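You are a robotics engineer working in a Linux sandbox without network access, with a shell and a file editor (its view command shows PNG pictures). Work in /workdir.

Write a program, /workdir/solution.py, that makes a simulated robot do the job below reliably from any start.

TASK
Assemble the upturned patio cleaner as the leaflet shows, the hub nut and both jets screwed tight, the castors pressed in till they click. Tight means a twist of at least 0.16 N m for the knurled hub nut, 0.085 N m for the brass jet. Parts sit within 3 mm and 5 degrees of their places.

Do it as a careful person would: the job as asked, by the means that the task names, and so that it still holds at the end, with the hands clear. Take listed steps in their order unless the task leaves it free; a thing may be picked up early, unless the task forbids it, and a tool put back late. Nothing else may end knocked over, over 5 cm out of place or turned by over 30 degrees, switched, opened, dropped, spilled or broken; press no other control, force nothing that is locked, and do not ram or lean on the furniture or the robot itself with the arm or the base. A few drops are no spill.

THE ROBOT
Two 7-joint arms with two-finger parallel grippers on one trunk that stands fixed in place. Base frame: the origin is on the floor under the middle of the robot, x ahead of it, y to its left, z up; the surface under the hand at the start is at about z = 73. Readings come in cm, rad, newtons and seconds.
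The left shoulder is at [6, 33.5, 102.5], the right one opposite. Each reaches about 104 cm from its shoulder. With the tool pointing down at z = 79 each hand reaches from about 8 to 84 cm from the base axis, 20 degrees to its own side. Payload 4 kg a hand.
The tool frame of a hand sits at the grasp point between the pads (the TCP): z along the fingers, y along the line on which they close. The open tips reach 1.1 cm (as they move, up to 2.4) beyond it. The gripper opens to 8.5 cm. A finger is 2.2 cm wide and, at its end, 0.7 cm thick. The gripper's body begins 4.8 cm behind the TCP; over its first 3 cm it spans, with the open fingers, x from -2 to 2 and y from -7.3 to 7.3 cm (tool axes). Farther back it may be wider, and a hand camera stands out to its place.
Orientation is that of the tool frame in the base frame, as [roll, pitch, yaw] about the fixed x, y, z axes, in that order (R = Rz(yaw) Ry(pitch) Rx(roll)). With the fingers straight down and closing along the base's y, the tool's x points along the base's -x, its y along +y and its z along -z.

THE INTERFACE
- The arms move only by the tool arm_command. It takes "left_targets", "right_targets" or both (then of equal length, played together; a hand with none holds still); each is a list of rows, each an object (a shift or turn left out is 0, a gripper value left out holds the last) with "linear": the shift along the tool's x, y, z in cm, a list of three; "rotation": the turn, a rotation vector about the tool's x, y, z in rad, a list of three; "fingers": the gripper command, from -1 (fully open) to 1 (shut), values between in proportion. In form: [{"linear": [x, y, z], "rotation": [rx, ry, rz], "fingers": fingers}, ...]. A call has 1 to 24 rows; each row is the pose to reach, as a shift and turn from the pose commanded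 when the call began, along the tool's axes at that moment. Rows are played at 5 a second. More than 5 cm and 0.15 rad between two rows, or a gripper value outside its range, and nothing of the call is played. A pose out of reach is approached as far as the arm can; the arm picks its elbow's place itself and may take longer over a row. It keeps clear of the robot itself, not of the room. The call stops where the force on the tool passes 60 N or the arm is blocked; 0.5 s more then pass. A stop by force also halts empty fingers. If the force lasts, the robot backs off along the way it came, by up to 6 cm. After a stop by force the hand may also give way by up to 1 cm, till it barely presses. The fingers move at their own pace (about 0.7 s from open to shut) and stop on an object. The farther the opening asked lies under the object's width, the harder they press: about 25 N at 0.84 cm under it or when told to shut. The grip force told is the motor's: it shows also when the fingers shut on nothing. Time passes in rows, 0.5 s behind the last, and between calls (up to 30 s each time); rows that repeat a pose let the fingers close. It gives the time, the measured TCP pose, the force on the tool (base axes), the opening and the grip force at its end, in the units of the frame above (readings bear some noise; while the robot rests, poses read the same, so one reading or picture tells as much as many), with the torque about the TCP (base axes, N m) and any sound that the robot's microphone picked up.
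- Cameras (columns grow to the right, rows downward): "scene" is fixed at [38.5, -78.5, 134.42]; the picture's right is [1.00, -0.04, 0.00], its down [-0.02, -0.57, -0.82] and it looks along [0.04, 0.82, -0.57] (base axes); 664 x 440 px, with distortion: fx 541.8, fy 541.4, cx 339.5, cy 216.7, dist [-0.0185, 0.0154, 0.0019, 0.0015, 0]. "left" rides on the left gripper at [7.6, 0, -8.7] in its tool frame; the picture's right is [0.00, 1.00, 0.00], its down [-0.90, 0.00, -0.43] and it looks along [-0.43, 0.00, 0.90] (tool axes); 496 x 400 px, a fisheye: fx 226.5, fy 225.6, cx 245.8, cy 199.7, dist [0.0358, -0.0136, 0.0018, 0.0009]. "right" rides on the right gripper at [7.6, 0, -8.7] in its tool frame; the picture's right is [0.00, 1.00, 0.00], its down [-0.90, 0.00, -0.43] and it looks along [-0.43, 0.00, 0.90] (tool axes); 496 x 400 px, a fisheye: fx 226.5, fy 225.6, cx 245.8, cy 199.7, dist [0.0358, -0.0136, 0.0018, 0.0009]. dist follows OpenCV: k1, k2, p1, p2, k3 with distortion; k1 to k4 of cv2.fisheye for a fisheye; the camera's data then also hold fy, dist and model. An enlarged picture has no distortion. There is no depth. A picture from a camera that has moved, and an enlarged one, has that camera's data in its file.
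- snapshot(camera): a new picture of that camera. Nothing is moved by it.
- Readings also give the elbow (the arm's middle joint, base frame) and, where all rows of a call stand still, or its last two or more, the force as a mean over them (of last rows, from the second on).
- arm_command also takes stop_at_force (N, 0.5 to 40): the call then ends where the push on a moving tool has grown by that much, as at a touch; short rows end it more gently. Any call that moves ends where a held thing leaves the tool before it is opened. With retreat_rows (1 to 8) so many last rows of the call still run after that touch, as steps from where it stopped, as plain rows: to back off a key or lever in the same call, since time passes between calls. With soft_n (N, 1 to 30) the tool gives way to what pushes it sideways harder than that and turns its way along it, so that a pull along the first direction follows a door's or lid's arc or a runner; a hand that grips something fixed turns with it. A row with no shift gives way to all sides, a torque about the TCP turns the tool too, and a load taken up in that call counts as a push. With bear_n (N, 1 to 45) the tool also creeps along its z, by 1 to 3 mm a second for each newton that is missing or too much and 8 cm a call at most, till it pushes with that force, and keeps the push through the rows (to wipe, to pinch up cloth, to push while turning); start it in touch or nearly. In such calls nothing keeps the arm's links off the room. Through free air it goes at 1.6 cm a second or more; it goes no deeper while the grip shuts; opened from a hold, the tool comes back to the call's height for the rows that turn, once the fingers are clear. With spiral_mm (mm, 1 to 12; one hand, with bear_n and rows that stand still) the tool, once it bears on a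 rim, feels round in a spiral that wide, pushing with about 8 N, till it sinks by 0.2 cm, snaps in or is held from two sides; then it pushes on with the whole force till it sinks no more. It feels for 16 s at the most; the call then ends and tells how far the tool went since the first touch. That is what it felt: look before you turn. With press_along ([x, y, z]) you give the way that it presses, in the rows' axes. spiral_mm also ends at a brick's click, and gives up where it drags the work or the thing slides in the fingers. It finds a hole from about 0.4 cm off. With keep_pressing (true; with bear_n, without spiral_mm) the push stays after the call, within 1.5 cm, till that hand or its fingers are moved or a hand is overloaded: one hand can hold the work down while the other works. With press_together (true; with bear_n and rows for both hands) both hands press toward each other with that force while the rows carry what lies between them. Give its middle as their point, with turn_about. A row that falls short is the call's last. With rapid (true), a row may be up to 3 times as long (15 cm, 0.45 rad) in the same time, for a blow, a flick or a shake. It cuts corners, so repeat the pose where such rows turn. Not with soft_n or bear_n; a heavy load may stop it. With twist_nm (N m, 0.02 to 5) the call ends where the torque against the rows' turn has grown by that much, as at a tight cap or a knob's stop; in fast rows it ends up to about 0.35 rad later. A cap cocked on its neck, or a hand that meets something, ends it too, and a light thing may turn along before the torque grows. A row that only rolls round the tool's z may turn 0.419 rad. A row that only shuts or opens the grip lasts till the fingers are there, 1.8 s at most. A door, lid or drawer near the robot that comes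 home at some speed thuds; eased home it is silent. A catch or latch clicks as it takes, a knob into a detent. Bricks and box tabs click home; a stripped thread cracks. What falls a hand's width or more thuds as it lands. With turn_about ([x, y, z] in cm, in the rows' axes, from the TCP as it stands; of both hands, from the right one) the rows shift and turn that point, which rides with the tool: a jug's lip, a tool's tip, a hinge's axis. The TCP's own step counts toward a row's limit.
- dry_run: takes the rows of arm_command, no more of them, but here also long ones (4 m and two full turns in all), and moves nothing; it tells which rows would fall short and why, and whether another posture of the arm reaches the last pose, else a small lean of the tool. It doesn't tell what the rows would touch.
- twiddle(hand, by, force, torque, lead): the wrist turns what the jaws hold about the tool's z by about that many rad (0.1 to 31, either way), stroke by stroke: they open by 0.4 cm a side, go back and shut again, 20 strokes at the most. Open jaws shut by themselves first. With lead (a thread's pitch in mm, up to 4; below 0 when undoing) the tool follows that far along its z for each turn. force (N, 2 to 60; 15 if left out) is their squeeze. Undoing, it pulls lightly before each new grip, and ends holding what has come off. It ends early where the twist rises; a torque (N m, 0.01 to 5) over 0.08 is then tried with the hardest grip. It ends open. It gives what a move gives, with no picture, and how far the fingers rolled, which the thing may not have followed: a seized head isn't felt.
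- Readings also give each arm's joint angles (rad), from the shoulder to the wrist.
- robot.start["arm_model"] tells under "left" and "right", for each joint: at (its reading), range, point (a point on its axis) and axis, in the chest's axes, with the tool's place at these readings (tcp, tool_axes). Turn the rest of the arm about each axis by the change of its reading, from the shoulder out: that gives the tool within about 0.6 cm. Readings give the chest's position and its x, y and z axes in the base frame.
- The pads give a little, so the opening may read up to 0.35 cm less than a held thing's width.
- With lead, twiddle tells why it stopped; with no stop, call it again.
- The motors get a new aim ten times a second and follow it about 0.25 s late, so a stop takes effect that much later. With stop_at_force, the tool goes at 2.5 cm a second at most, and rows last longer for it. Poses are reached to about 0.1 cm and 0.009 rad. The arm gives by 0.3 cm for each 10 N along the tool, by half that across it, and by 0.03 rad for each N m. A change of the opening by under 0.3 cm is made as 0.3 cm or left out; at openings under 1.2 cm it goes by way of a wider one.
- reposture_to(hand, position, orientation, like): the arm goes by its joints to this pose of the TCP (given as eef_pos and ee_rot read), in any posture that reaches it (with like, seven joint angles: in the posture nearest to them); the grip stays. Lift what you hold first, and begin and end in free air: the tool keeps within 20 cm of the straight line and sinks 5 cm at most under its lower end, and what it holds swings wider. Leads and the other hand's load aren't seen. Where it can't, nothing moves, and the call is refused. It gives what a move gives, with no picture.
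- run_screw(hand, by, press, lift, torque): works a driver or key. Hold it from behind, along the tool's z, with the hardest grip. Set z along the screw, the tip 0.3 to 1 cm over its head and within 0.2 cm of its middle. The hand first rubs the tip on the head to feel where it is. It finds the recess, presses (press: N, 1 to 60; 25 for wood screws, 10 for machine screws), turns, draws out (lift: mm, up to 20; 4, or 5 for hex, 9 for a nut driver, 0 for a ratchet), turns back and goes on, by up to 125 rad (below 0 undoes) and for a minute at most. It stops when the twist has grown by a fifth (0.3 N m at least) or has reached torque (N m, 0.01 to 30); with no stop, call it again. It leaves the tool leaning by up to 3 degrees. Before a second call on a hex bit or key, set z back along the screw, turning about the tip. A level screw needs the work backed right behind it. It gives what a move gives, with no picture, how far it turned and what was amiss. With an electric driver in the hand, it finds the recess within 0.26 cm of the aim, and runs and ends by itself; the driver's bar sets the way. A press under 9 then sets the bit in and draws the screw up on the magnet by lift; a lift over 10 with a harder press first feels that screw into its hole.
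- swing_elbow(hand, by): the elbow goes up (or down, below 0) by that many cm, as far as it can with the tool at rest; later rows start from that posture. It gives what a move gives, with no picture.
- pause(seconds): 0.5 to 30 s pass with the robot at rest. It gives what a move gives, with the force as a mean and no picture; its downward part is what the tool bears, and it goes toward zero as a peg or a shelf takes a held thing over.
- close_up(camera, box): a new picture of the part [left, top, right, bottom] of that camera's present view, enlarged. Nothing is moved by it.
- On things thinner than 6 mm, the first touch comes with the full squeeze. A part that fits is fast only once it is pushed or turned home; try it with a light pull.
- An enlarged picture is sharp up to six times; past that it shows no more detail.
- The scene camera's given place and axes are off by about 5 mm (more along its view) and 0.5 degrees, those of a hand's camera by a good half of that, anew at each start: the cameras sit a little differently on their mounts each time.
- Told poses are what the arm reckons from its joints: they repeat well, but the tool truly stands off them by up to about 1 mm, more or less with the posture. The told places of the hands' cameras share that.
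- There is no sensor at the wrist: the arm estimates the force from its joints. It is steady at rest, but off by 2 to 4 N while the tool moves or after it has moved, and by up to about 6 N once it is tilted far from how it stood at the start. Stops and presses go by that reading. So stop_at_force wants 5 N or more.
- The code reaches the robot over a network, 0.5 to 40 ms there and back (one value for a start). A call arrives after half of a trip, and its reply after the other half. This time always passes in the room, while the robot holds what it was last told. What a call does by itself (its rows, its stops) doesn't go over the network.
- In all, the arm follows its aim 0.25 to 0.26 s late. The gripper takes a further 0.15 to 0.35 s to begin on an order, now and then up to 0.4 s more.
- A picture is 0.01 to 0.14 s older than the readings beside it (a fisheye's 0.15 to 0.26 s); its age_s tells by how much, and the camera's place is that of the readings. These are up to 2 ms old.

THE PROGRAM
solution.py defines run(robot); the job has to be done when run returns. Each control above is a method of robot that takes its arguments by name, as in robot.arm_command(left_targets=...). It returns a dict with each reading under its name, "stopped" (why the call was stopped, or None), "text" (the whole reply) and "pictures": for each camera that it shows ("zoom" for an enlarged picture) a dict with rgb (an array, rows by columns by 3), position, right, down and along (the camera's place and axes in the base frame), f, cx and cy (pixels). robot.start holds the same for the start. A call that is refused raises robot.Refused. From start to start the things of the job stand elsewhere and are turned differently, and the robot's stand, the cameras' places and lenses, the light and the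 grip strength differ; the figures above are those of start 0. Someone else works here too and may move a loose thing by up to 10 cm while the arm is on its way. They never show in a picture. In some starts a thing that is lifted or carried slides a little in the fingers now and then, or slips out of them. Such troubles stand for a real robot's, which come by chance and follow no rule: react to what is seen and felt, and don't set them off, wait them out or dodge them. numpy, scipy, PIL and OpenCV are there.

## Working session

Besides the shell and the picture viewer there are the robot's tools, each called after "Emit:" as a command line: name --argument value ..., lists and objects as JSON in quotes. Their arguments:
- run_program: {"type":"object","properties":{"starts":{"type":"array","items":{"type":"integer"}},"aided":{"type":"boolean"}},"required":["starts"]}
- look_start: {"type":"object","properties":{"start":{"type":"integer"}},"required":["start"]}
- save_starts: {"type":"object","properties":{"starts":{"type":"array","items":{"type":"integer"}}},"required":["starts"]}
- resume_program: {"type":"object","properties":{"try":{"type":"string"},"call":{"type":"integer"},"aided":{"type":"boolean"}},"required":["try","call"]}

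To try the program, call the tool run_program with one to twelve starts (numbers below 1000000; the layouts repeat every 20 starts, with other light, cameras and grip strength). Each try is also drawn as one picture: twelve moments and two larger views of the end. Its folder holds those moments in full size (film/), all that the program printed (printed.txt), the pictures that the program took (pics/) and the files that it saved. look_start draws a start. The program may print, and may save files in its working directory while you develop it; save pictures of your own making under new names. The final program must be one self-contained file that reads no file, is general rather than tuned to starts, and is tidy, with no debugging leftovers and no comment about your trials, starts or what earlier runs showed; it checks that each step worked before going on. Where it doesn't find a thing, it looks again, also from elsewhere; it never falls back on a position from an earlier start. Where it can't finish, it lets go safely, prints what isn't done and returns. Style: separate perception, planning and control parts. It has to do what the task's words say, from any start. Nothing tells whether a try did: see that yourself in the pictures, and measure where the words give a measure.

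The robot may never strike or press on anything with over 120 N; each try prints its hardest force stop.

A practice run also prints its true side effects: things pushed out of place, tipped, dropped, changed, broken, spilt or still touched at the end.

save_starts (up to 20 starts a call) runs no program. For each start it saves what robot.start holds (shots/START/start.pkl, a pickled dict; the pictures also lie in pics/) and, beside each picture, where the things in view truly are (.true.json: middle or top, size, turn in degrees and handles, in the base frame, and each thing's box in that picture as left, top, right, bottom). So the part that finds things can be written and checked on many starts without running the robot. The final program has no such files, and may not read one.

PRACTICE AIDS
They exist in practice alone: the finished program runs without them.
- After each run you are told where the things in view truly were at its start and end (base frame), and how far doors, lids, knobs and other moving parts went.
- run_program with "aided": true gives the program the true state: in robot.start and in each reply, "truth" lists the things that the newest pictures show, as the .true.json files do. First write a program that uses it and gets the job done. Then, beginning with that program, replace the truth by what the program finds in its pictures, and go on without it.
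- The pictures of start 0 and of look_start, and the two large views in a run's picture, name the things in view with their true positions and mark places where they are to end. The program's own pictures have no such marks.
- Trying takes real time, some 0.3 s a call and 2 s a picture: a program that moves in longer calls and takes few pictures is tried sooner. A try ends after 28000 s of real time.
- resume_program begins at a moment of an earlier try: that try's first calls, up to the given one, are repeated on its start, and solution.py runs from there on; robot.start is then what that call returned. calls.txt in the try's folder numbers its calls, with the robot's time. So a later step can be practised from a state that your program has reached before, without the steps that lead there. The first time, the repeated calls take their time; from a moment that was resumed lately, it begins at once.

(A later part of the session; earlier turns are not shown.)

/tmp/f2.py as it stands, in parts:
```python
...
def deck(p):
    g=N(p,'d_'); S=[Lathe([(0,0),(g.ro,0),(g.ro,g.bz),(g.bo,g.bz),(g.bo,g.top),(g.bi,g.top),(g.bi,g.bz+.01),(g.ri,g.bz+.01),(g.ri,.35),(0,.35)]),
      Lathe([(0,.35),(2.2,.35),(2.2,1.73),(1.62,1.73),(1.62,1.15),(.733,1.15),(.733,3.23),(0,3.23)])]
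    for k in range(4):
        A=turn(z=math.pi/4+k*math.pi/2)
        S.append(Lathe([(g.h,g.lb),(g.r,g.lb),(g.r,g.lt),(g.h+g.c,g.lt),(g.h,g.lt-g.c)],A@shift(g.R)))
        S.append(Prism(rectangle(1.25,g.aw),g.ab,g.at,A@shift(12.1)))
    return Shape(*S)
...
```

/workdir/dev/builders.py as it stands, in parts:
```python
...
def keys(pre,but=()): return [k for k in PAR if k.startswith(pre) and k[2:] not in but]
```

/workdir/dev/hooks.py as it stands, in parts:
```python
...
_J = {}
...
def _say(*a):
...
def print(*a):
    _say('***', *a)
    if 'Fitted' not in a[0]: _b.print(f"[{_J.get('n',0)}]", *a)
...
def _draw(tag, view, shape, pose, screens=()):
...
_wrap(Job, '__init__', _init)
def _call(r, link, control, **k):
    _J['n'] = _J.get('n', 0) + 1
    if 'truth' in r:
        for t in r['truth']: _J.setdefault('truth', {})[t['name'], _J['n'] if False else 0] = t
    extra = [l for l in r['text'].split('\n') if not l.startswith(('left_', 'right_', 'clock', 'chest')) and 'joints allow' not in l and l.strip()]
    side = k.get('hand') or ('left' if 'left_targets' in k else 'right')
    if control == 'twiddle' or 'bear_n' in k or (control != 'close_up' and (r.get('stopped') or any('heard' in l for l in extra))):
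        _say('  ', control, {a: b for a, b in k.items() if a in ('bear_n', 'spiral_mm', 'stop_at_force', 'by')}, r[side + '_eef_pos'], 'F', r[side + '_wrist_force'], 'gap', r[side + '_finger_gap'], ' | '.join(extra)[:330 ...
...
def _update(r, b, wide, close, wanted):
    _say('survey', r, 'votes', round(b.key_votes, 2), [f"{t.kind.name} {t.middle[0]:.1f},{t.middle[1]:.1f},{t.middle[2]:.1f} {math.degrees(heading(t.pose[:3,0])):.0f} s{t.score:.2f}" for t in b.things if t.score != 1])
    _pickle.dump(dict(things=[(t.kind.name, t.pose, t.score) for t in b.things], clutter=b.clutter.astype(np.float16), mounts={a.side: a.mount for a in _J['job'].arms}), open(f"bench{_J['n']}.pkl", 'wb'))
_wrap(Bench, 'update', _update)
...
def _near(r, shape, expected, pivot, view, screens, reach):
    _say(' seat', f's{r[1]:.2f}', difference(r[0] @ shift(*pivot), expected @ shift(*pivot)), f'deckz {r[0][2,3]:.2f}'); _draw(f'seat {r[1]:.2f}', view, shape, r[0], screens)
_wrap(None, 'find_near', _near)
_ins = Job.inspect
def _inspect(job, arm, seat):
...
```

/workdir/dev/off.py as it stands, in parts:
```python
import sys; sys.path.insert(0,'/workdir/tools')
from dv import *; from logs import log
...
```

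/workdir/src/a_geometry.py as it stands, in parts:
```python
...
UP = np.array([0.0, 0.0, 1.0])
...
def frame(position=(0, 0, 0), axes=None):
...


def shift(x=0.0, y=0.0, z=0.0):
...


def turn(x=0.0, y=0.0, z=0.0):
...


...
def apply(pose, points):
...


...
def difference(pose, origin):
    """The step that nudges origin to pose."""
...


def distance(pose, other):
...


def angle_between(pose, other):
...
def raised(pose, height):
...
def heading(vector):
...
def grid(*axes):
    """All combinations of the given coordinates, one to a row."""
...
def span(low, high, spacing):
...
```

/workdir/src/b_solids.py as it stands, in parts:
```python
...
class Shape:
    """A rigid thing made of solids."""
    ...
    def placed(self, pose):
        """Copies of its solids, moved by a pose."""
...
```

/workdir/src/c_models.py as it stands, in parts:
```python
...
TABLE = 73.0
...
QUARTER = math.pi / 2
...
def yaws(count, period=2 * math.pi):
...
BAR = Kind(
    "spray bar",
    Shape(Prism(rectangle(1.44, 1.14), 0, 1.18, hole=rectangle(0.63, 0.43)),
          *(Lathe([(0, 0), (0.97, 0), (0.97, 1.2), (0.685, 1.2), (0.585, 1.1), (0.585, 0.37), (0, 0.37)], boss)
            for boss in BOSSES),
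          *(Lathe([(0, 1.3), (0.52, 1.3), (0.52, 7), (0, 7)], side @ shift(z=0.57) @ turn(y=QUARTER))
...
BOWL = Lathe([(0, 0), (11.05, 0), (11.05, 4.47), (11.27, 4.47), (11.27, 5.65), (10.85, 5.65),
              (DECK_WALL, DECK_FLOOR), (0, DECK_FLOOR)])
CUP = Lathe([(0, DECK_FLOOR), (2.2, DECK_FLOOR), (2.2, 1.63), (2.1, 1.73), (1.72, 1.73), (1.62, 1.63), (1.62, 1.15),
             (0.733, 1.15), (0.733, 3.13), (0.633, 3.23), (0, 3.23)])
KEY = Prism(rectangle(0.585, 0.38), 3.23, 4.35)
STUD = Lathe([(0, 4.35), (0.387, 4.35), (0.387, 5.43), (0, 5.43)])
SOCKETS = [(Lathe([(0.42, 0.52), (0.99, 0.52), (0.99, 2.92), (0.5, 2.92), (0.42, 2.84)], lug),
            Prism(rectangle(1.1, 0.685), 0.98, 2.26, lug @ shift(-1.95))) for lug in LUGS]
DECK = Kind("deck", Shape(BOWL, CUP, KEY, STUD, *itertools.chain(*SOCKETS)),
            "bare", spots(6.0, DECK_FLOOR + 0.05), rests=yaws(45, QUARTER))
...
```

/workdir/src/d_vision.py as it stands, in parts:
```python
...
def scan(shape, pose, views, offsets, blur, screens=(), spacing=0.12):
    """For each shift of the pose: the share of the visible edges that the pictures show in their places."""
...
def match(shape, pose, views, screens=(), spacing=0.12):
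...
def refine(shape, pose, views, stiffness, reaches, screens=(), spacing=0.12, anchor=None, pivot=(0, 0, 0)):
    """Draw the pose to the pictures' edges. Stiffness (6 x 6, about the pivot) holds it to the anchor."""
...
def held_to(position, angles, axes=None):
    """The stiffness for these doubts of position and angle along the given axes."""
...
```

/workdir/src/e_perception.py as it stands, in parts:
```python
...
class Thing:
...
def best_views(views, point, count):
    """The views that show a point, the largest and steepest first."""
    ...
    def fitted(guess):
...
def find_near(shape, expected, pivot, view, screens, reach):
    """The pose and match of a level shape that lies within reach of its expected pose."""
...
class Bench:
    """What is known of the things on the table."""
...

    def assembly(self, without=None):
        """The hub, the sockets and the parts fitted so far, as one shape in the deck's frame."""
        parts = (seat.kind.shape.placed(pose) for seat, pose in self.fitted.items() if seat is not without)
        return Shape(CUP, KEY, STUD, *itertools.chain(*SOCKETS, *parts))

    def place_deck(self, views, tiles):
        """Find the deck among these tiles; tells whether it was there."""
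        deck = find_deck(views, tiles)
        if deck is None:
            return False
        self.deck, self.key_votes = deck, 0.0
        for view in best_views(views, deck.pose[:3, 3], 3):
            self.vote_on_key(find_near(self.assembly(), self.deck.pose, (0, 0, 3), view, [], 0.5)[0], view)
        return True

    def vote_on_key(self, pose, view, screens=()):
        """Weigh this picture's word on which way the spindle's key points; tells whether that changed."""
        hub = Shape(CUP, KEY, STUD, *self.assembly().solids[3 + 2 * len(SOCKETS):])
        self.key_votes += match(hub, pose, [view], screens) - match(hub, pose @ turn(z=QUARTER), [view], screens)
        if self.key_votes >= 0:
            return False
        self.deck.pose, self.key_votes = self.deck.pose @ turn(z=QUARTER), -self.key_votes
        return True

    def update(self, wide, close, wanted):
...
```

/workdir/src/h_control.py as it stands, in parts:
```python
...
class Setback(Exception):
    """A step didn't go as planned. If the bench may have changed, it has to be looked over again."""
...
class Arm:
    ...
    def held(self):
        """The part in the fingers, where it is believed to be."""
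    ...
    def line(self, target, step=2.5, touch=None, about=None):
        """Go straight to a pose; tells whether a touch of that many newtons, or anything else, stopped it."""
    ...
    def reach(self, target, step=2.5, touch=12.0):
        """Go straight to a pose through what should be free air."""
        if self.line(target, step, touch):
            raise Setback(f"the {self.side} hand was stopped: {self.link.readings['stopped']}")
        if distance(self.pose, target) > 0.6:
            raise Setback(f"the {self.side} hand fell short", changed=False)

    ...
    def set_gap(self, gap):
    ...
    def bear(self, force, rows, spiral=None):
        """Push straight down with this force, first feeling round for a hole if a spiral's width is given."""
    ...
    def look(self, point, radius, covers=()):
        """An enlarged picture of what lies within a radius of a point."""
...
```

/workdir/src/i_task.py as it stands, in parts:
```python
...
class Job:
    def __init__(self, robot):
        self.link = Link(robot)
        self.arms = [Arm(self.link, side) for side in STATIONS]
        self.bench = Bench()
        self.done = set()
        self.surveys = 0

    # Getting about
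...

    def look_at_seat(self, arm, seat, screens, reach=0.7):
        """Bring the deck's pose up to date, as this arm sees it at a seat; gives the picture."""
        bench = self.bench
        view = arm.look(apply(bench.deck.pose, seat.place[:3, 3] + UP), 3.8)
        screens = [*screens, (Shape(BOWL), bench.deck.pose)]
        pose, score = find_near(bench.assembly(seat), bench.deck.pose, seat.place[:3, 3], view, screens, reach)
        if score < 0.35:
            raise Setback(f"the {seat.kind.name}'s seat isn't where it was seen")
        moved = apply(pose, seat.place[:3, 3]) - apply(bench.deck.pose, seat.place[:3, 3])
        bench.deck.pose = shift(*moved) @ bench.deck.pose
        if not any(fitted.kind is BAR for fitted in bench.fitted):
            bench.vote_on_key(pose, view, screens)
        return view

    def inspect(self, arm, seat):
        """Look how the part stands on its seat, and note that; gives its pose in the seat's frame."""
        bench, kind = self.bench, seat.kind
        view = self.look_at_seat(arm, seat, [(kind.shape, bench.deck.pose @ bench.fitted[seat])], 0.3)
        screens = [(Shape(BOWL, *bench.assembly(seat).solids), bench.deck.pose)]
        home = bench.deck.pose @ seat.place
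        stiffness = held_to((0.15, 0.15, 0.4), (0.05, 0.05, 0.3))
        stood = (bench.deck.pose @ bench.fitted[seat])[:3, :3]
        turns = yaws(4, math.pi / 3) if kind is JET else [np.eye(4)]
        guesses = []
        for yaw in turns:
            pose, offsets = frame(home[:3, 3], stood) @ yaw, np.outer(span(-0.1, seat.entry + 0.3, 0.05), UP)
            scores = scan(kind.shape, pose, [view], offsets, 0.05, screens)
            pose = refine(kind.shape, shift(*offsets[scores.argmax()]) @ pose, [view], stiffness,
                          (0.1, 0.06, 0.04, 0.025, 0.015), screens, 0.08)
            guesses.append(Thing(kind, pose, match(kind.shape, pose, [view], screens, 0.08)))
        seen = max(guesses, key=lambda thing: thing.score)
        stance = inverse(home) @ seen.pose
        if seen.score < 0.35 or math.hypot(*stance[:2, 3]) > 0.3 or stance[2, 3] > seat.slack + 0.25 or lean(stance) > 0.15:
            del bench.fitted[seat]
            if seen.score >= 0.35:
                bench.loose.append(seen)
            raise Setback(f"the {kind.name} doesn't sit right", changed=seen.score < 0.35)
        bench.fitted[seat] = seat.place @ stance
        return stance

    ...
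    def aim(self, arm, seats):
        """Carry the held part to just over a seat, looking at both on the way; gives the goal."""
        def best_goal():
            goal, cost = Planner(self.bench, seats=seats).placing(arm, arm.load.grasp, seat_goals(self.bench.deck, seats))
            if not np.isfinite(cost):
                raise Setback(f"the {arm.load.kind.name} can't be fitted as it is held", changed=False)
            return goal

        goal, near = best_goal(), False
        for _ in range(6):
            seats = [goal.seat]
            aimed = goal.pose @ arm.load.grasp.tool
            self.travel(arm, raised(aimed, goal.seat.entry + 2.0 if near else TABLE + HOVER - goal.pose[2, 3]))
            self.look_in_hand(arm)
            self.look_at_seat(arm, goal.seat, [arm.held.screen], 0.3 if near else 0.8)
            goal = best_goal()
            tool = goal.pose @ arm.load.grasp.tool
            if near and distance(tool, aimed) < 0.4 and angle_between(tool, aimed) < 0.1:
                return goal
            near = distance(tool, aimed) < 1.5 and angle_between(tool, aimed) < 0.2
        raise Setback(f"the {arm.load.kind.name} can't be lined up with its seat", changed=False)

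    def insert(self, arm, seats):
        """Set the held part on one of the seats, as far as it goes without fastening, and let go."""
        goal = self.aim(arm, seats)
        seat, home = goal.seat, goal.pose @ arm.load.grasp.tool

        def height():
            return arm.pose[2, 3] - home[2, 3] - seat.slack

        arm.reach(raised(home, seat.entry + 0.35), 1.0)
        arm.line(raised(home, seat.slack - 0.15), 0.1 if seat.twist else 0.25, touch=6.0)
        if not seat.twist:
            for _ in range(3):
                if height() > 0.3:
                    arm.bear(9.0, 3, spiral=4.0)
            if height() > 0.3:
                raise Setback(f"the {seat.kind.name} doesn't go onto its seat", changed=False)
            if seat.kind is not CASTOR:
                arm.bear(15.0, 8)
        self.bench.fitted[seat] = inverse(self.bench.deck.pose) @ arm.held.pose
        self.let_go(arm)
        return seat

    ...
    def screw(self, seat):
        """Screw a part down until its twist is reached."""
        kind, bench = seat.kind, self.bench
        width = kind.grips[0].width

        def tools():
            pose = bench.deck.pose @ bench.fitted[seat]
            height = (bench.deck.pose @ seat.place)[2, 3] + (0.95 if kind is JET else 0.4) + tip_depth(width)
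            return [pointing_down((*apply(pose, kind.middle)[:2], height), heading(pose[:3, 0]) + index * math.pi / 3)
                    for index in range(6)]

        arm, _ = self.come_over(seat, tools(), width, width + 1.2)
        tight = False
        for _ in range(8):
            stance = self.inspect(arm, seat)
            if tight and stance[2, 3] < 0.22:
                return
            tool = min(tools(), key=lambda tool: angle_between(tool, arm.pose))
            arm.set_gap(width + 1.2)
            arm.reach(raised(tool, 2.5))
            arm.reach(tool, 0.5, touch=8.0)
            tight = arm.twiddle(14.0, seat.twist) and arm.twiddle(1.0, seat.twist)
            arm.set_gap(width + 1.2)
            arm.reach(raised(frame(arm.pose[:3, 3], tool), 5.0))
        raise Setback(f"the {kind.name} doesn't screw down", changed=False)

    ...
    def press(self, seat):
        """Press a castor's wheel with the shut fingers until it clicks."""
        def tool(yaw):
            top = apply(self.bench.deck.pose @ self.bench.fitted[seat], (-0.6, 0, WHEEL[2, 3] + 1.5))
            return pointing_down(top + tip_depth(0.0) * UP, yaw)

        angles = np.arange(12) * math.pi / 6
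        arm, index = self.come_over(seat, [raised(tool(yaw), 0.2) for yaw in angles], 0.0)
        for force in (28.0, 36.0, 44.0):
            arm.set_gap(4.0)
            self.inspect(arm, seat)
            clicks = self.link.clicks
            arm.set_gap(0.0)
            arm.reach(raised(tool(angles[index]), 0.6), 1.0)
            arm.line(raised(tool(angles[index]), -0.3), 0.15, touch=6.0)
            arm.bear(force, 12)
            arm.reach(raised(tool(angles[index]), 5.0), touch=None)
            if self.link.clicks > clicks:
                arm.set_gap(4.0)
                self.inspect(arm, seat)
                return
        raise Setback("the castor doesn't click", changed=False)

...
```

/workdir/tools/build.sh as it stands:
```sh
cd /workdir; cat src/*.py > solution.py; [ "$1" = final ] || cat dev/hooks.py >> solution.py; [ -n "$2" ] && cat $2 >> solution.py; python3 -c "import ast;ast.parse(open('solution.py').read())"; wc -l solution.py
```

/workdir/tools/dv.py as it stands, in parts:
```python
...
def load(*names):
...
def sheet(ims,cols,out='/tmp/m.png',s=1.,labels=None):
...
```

View /workdir/runs/015_start0/film.png

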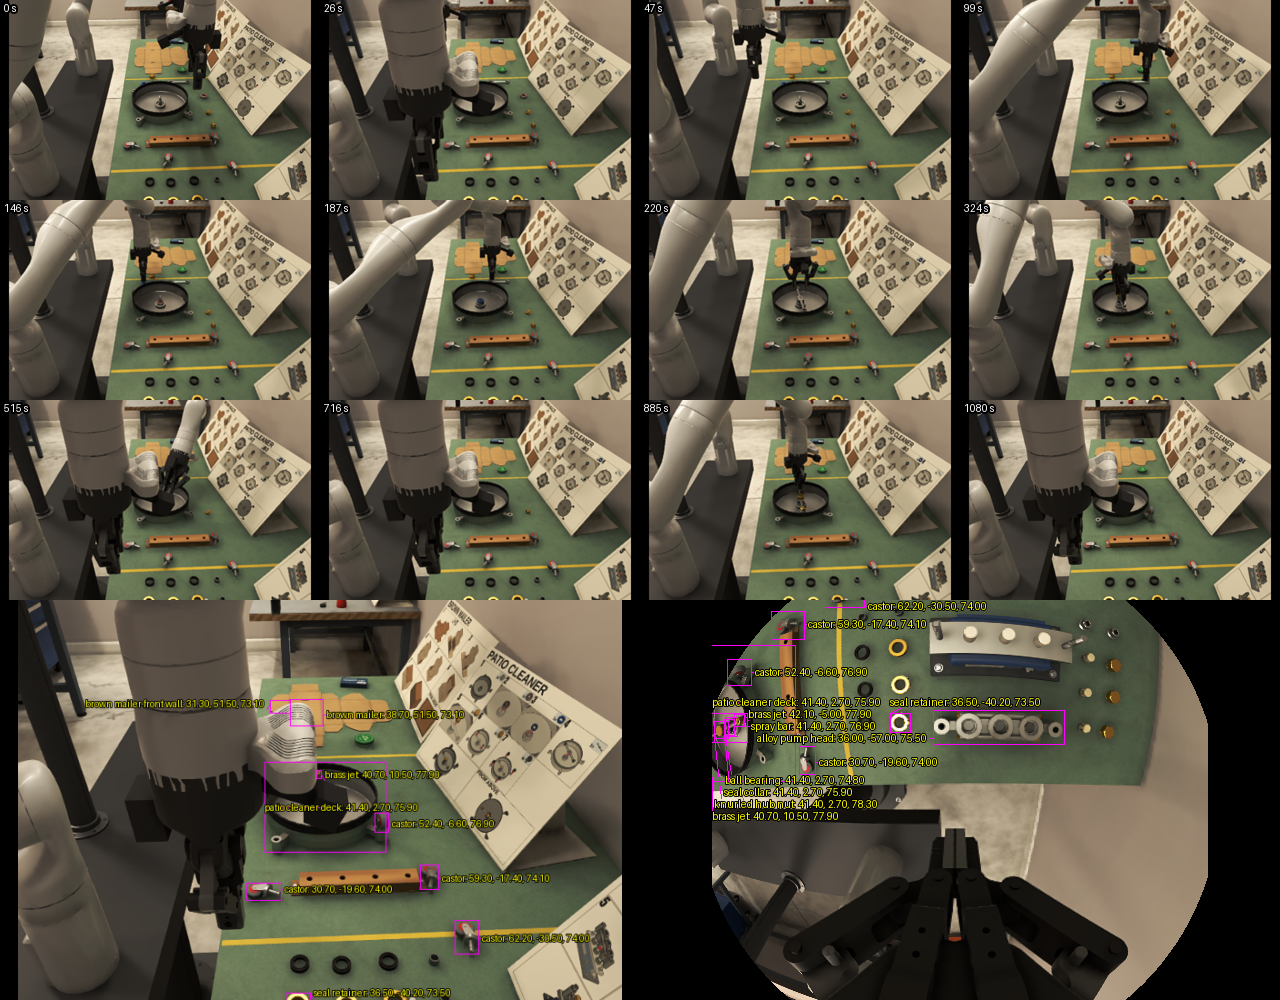

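```bash
cd /workdir; ls runs/015_start0 | head -20; ls runs/015_start0/film; grep -h -i "jet" runs/0{08,09,10,11,12,13}_start0/printed.txt | cut -c1-220 | tail -30
```

```text
bench64.pkl
calls.txt
film
film.png
log.txt
pics
printed.txt
solution.py
v0064_seat.jpg
v0068_part.jpg
v0072_part.jpg
v0080_held.jpg
v0081_seat.jpg
v0084_held.jpg
v0085_seat.jpg
v0093_seat.jpg
v0093_stance.jpg
v0098_part.jpg
v0102_part.jpg
v0109_held.jpg
00_0s.png
01_26s.png
02_47s.png
03_99s.png
04_146s.png
05_187s.png
06_220s.png
07_324s.png
08_515s.png
09_716s.png
10_885s.png
11_1080s.png
```

```bash
cd /workdir; for d in runs/0*_start0; do echo $d $(wc -l < $d/printed.txt) $(grep -c -i jet $d/printed.txt); done; python3 - <<'E'
import sys;sys.path.insert(0,'tools')
import dv,cv2
d='runs/015_start0/'
dv.sheet([cv2.imread(d+f) for f in ['v0243_stance.jpg','v0250_stance.jpg','v0258_stance.jpg','v0318_stance.jpg','v0325_stance.jpg','v0333_stance.jpg']],3,s=1)
E
```

```text
runs/002_start0 10 0
runs/003_start0 59 4
runs/004_start0 70 0
runs/005_start0 156 0
runs/006_start0 81 0
runs/007_start0 12 0
runs/008_start0 30 0
runs/009_start0 36 0
runs/010_start0 37 0
runs/011_start0 36 0
runs/012_start0 46 0
runs/013_start0 27 0
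runs/015_start0 9 0
```

View /tmp/m.png

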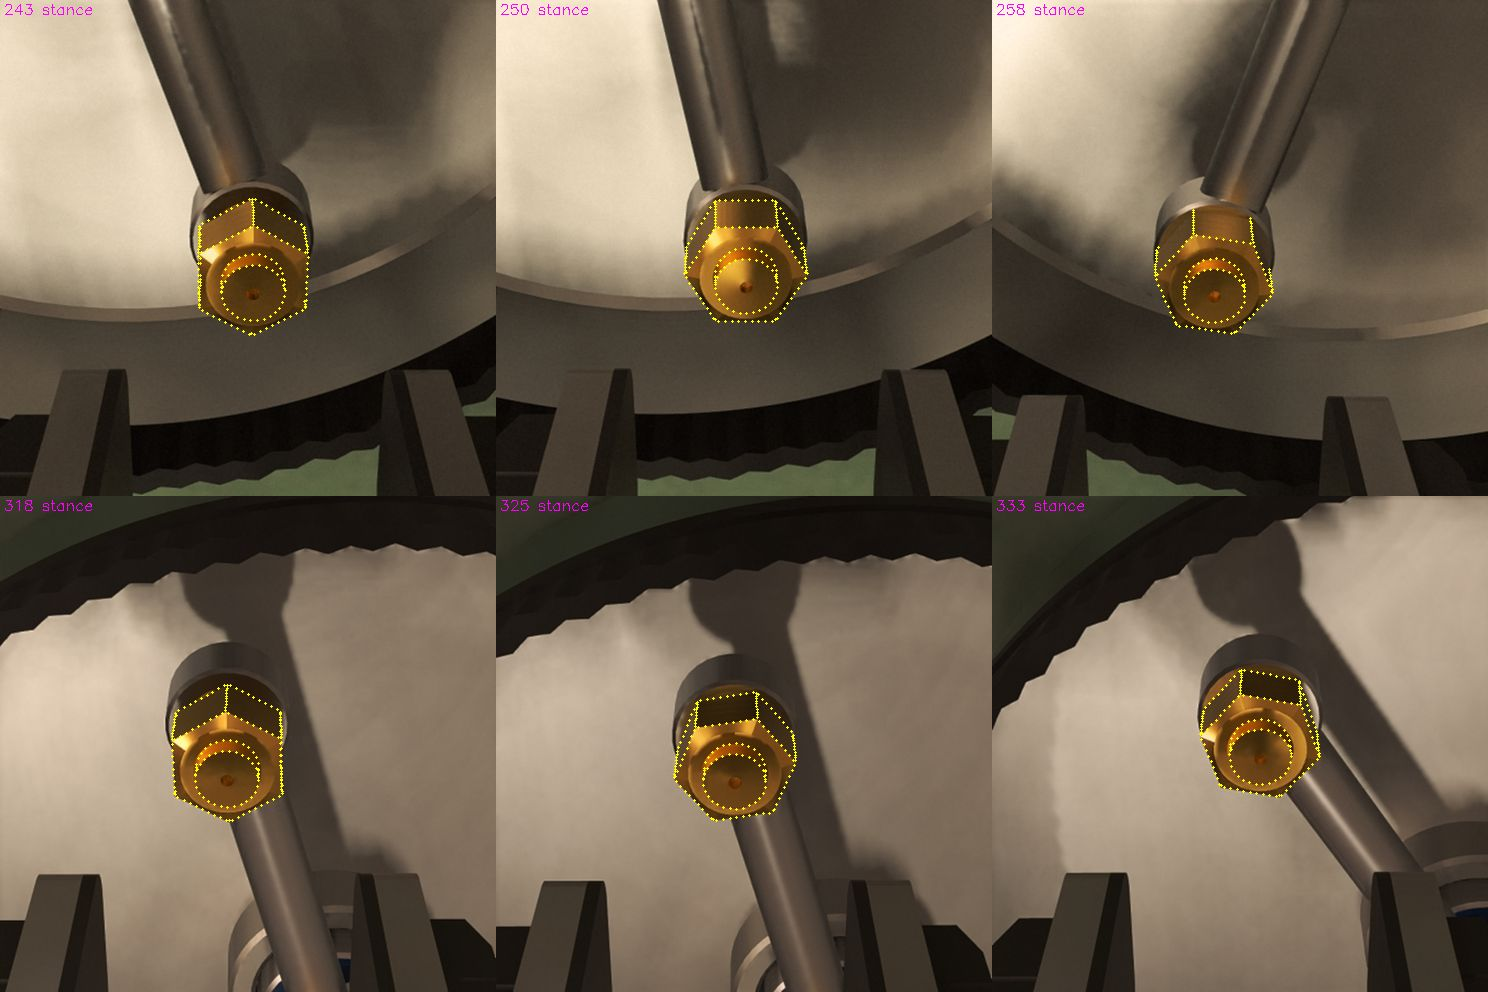

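```bash
cd /workdir; cat > tools/sub.py <<'E'
def sub(path,*pairs):
    import glob
    path=glob.glob(f'/workdir/src/{path}_*.py')[0] if len(path)==1 else path
    s=open(path).read()
    for a,b in zip(pairs[::2],pairs[1::2]):
        assert s.count(a)==1,(s.count(a),a)
        s=s.replace(a,b)
    open(path,'w').write(s)
E
python3 - <<'E'
import sys;sys.path.insert(0,'/workdir/tools')
from sub import sub
sub('h','''        if self.line(target, step, touch):
            raise Setback(f"the {self.side} hand was stopped: {self.link.readings['stopped']}")
        if distance(self.pose, target) > 0.6:
''','''        for _ in range(2):
            if self.line(target, step, touch):
                raise Setback(f"the {self.side} hand was stopped: {self.link.readings['stopped']}")
            if distance(self.pose, target) < 0.25:
                break
        if distance(self.pose, target) > 0.6:
''')
sub('e','''        self.deck, self.key_votes = deck, 0.0
        for view in best_views(views, deck.pose[:3, 3], 3):
            self.vote_on_key(find_near(self.assembly(), self.deck.pose, (0, 0, 3), view, [], 0.5)[0], view)
        return True

    def vote_on_key(self, pose, view, screens=()):
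        """Weigh this picture's word on which way the spindle's key points; tells whether that changed."""
        hub = Shape(CUP, KEY, STUD, *self.assembly().solids[3 + 2 * len(SOCKETS):])
        self.key_votes += match(hub, pose, [view], screens) - match(hub, pose @ turn(z=QUARTER), [view], screens)
        if self.key_votes >= 0:
            return False
        self.deck.pose, self.key_votes = self.deck.pose @ turn(z=QUARTER), -self.key_votes
        return True
''','''        if self.deck:
            deck.pose = min((deck.pose @ yaw for yaw in yaws(4)), key=lambda pose: angle_between(pose, self.deck.pose))
        self.deck = deck
        for view in best_views(views, deck.pose[:3, 3], 3):
            self.vote_on_key(find_near(self.assembly(), deck.pose, (0, 0, 3), view, [], 0.5)[0], view)
        return True

    def follow_deck(self, view, screens):
        """Follow the deck's small slides and turns in a wide picture; tells whether it is still there."""
        shape = Shape(BOWL, *self.assembly().solids)
        flat = shift(*self.deck.pose[:2, 3], TABLE) @ turn(z=heading(self.deck.pose[:3, 0]))
        offsets = grid(span(-1.2, 1.2, 0.15), span(-1.2, 1.2, 0.15), [0.0])
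        guesses = []
        for yaw in (0.0, -0.03, 0.03, -0.06, 0.06):
            scores = scan(shape, flat @ turn(z=yaw), [view], offsets, 0.1, screens, 0.4)
            guesses.append(Thing(DECK, shift(*offsets[scores.argmax()]) @ flat @ turn(z=yaw), scores.max()))
        pose = refine(shape, max(guesses, key=lambda thing: thing.score).pose, [view],
                      held_to((0.4, 0.4, 0.04), (0.001, 0.001, 0.05)), (0.12, 0.07, 0.04), screens, 0.3)
        self.deck.score = match(shape, pose, [view], screens, 0.3)
        if self.deck.score > 0.35:
            self.deck.pose = pose
        return self.deck.score > 0.35

    def vote_on_key(self, pose, view, screens=()):
        """Weigh this picture's word on which way the spindle's key points, until the bar is on it."""
        if any(seat.kind is BAR for seat in self.fitted):
            return
        hub = Shape(CUP, KEY, STUD, *self.fitted_solids())
        self.key_votes += match(hub, pose, [view], screens) - match(hub, pose @ turn(z=QUARTER), [view], screens)
        if self.key_votes < 0:
            self.deck.pose, self.key_votes = self.deck.pose @ turn(z=QUARTER), -self.key_votes
''','''    def assembly(self, without=None):
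        """The hub, the sockets and the parts fitted so far, as one shape in the deck's frame."""
        parts = (seat.kind.shape.placed(pose) for seat, pose in self.fitted.items() if seat is not without)
        return Shape(CUP, KEY, STUD, *itertools.chain(*SOCKETS, *parts))
''','''    def fitted_solids(self, without=None):
        return [solid for seat, pose in self.fitted.items() if seat is not without
                for solid in seat.kind.shape.placed(pose)]

    def assembly(self, without=None):
        """The hub, the sockets and the parts fitted so far, as one shape in the deck's frame."""
        return Shape(CUP, KEY, STUD, *itertools.chain(*SOCKETS), *self.fitted_solids(without))
''')
sub('i','''    def look_at_seat(self, arm, seat, screens, reach=0.7):
        """Bring the deck's pose up to date, as this arm sees it at a seat; gives the picture."""
        bench = self.bench
        view = arm.look(apply(bench.deck.pose, seat.place[:3, 3] + UP), 3.8)
        screens = [*screens, (Shape(BOWL), bench.deck.pose)]
        pose, score = find_near(bench.assembly(seat), bench.deck.pose, seat.place[:3, 3], view, screens, reach)
        if score < 0.35:
            raise Setback(f"the {seat.kind.name}'s seat isn't where it was seen")
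        moved = apply(pose, seat.place[:3, 3]) - apply(bench.deck.pose, seat.place[:3, 3])
        bench.deck.pose = shift(*moved) @ bench.deck.pose
        if not any(fitted.kind is BAR for fitted in bench.fitted):
            bench.vote_on_key(pose, view, screens)
        return view
''','''    def look_at_seat(self, arm, seat):
        """Bring the deck's pose up to date, as this arm sees it at a seat; gives the close picture."""
        bench, place = self.bench, seat.place[:3, 3]
        screens = [arm.held.screen] if arm.load else []
        if not bench.follow_deck(arm.look(apply(bench.deck.pose, place / 2), 14.0), screens):
            raise Setback("the deck isn't where it was seen")
        view = arm.look(apply(bench.deck.pose, place + UP), 3.8)
        screens.append((Shape(BOWL), bench.deck.pose))
        if seat in bench.fitted:
            screens.append((seat.kind.shape, bench.deck.pose @ bench.fitted[seat]))
        pose, score = find_near(bench.assembly(seat), bench.deck.pose, place, view, screens, 0.3)
        if score > 0.35:
            bench.deck.pose = shift(*apply(pose, place) - apply(bench.deck.pose, place)) @ bench.deck.pose
            bench.vote_on_key(pose, view, screens)
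        return view
''','''        view = self.look_at_seat(arm, seat, [(kind.shape, bench.deck.pose @ bench.fitted[seat])], 0.3)
''','''        view = self.look_at_seat(arm, seat)
''','''            self.look_at_seat(arm, goal.seat, [arm.held.screen], 0.3 if near else 0.8)
''','''            self.look_at_seat(arm, goal.seat)
''','''            for _ in range(3):
                if height() > 0.3:
                    arm.bear(9.0, 3, spiral=4.0)
''','''            for spiral in (None, 4.0, 4.0, 4.0):
                if height() > 0.3:
                    arm.bear(9.0, 3 if spiral else 14, spiral)
''','''        arm.reach(raised(home, seat.entry + 0.35), 1.0)
''','''        self.clicks_before[seat] = self.link.clicks
        arm.reach(raised(home, seat.entry + 0.35), 1.0)
''','''            self.inspect(arm, seat)
            clicks = self.link.clicks
            arm.set_gap(0.0)
''','''            self.inspect(arm, seat)
            arm.set_gap(0.0)
''','''            if self.link.clicks > clicks:
''','''            if self.link.clicks > self.clicks_before[seat]:
''','''        self.done = set()
''','''        self.done = set()
        self.clicks_before = {}
''')
sub('/workdir/dev/hooks.py','''    if 'truth' in r:
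        for t in r['truth']: _J.setdefault('truth', {})[t['name'], _J['n'] if False else 0] = t
''','''    _truth(r)
''','''def _call(r, link''','''_T = {}
def _truth(r):
    j = _J.get('job')
    for t in r.get('truth') or ():
        p = t.get('middle'); n = t['name']
        if p is None or not any(w in n for w in ('deck', 'bearing', 'collar', 'spray', 'hub nut', 'castor', 'brass jet')): continue
        if j and any(a.load and np.linalg.norm(a.held.middle - p) < 2.5 for a in j.arms): continue
        L = _T.setdefault(n, []); p = np.array(p)
        if not any(np.linalg.norm(p - q) < 0.35 for q in L):
            L.append(p)
            if _J.get('n', 0) > 66: _say('   TRUE', n, p, t.get('turn', t.get('turn_deg')))
def _call(r, link''','''_ins = Job.inspect''','''_fd = Bench.follow_deck
def _follow(b, view, screens):
    before = b.deck.pose.copy(); r = _fd(b, view, screens)
    _J['deck'] = f'| deck s{b.deck.score:.2f} {difference(b.deck.pose, before)[[0,1,2,5]]}'
    if b.deck.score < 0.5: _draw(f'deck {b.deck.score:.2f}', view, Shape(BOWL, *b.assembly().solids), b.deck.pose, screens); _say(_J['deck'])
    return r
Bench.follow_deck = _follow
_ins = Job.inspect''','''f'deckz {r[0][2,3]:.2f}')''','''f'deckz {r[0][2,3]:.2f}', _J.get('deck', ''))''',
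'''[f"{t.kind.name} {t.middle''','''*[f"\\n      {t.kind.name} {t.middle''')
E
python3 - <<'E'
import json,glob
f=sorted(glob.glob('/workdir/shots/0/pics/*.true.json'))[0]; d=json.load(open(f)); print(type(d)); 
for t in (d if isinstance(d,list) else list(d.values())[0]):
    if 'jet' in t['name'] or 'castor' in t['name']: print(t)
E
sh tools/build.sh
```

```text
<class 'dict'>
1953 solution.py
Traceback (most recent call last):
  File "<stdin>", line 3, in <module>
TypeError: 'float' object is not iterable
```

```bash
cd /workdir; f=$(ls shots/0/pics/*scene*.true.json | head -1); python3 -c "
import json;d=json.load(open('$f'));print(d.keys())
for k,v in d.items():
    if isinstance(v,list):
        for t in v:
            if isinstance(t,dict) and ('jet' in t['name'] or 'castor' in t['name']): print(t)
" | cut -c1-300 | head -5
```

```text
dict_keys(['time_s', 'things'])
{'name': 'castor', 'centre': [30.7, -19.6, 74.0], 'size': [3.4, 2.2, 5.8], 'yaw': -117.0, 'tilt': 92, 'foot_top_z': [72.6, 75.4], 'box': [251, 311, 289, 330]}
{'name': 'castor', 'centre': [62.2, -30.5, 74.0], 'size': [3.4, 2.2, 5.8], 'yaw': 167.0, 'tilt': 92, 'foot_top_z': [72.6, 75.4], 'box': [480, 352, 506, 389]}
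{'name': 'castor', 'centre': [59.3, -17.4, 74.1], 'size': [3.4, 2.2, 5.8], 'yaw': 159.0, 'tilt': 95, 'foot_top_z': [72.7, 75.4], 'box': [442, 291, 462, 318]}
{'name': 'castor', 'centre': [42.2, -26.0, 74.0], 'size': [3.4, 2.2, 5.8], 'yaw': 144.0, 'tilt': 92, 'foot_top_z': [72.6, 75.4], 'box': [337, 336, 361, 368]}
```

```bash
cd /workdir; sed -i "s/t.get('middle'); n/t.get('centre'); n/; s/t.get('turn', t.get('turn_deg')))/t.get('yaw'), 'tilt', t.get('tilt'))/" dev/hooks.py; sh tools/build.sh; grep -h -o "\"name\": \"brass jet\"[^}]*" shots/0/pics/*scene*.true.json | head -2; python3 -c "
import json,glob;d=json.load(open(glob.glob('shots/0/pics/*scene*.true.json')[0]));print([t for t in d['things'] if 'jet' in t['name']][0])"
```

```text
1953 solution.py
"name": "brass jet", "centre": [60.4, -10.6, 73.8], "size": [1.8, 1.6, 2.0], "yaw": 171.0, "tilt": 90, "foot_top_z": [73.0, 74.6], "box": [444, 271, 454, 282]
"name": "brass jet", "centre": [60.0, -2.6, 73.8], "size": [1.8, 1.6, 2.0], "yaw": 112.0, "tilt": 90, "foot_top_z": [73.0, 74.6], "box": [431, 242, 444, 252]
{'name': 'brass jet', 'centre': [60.4, -10.6, 73.8], 'size': [1.8, 1.6, 2.0], 'yaw': 171.0, 'tilt': 90, 'foot_top_z': [73.0, 74.6], 'box': [444, 271, 454, 282]}
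```

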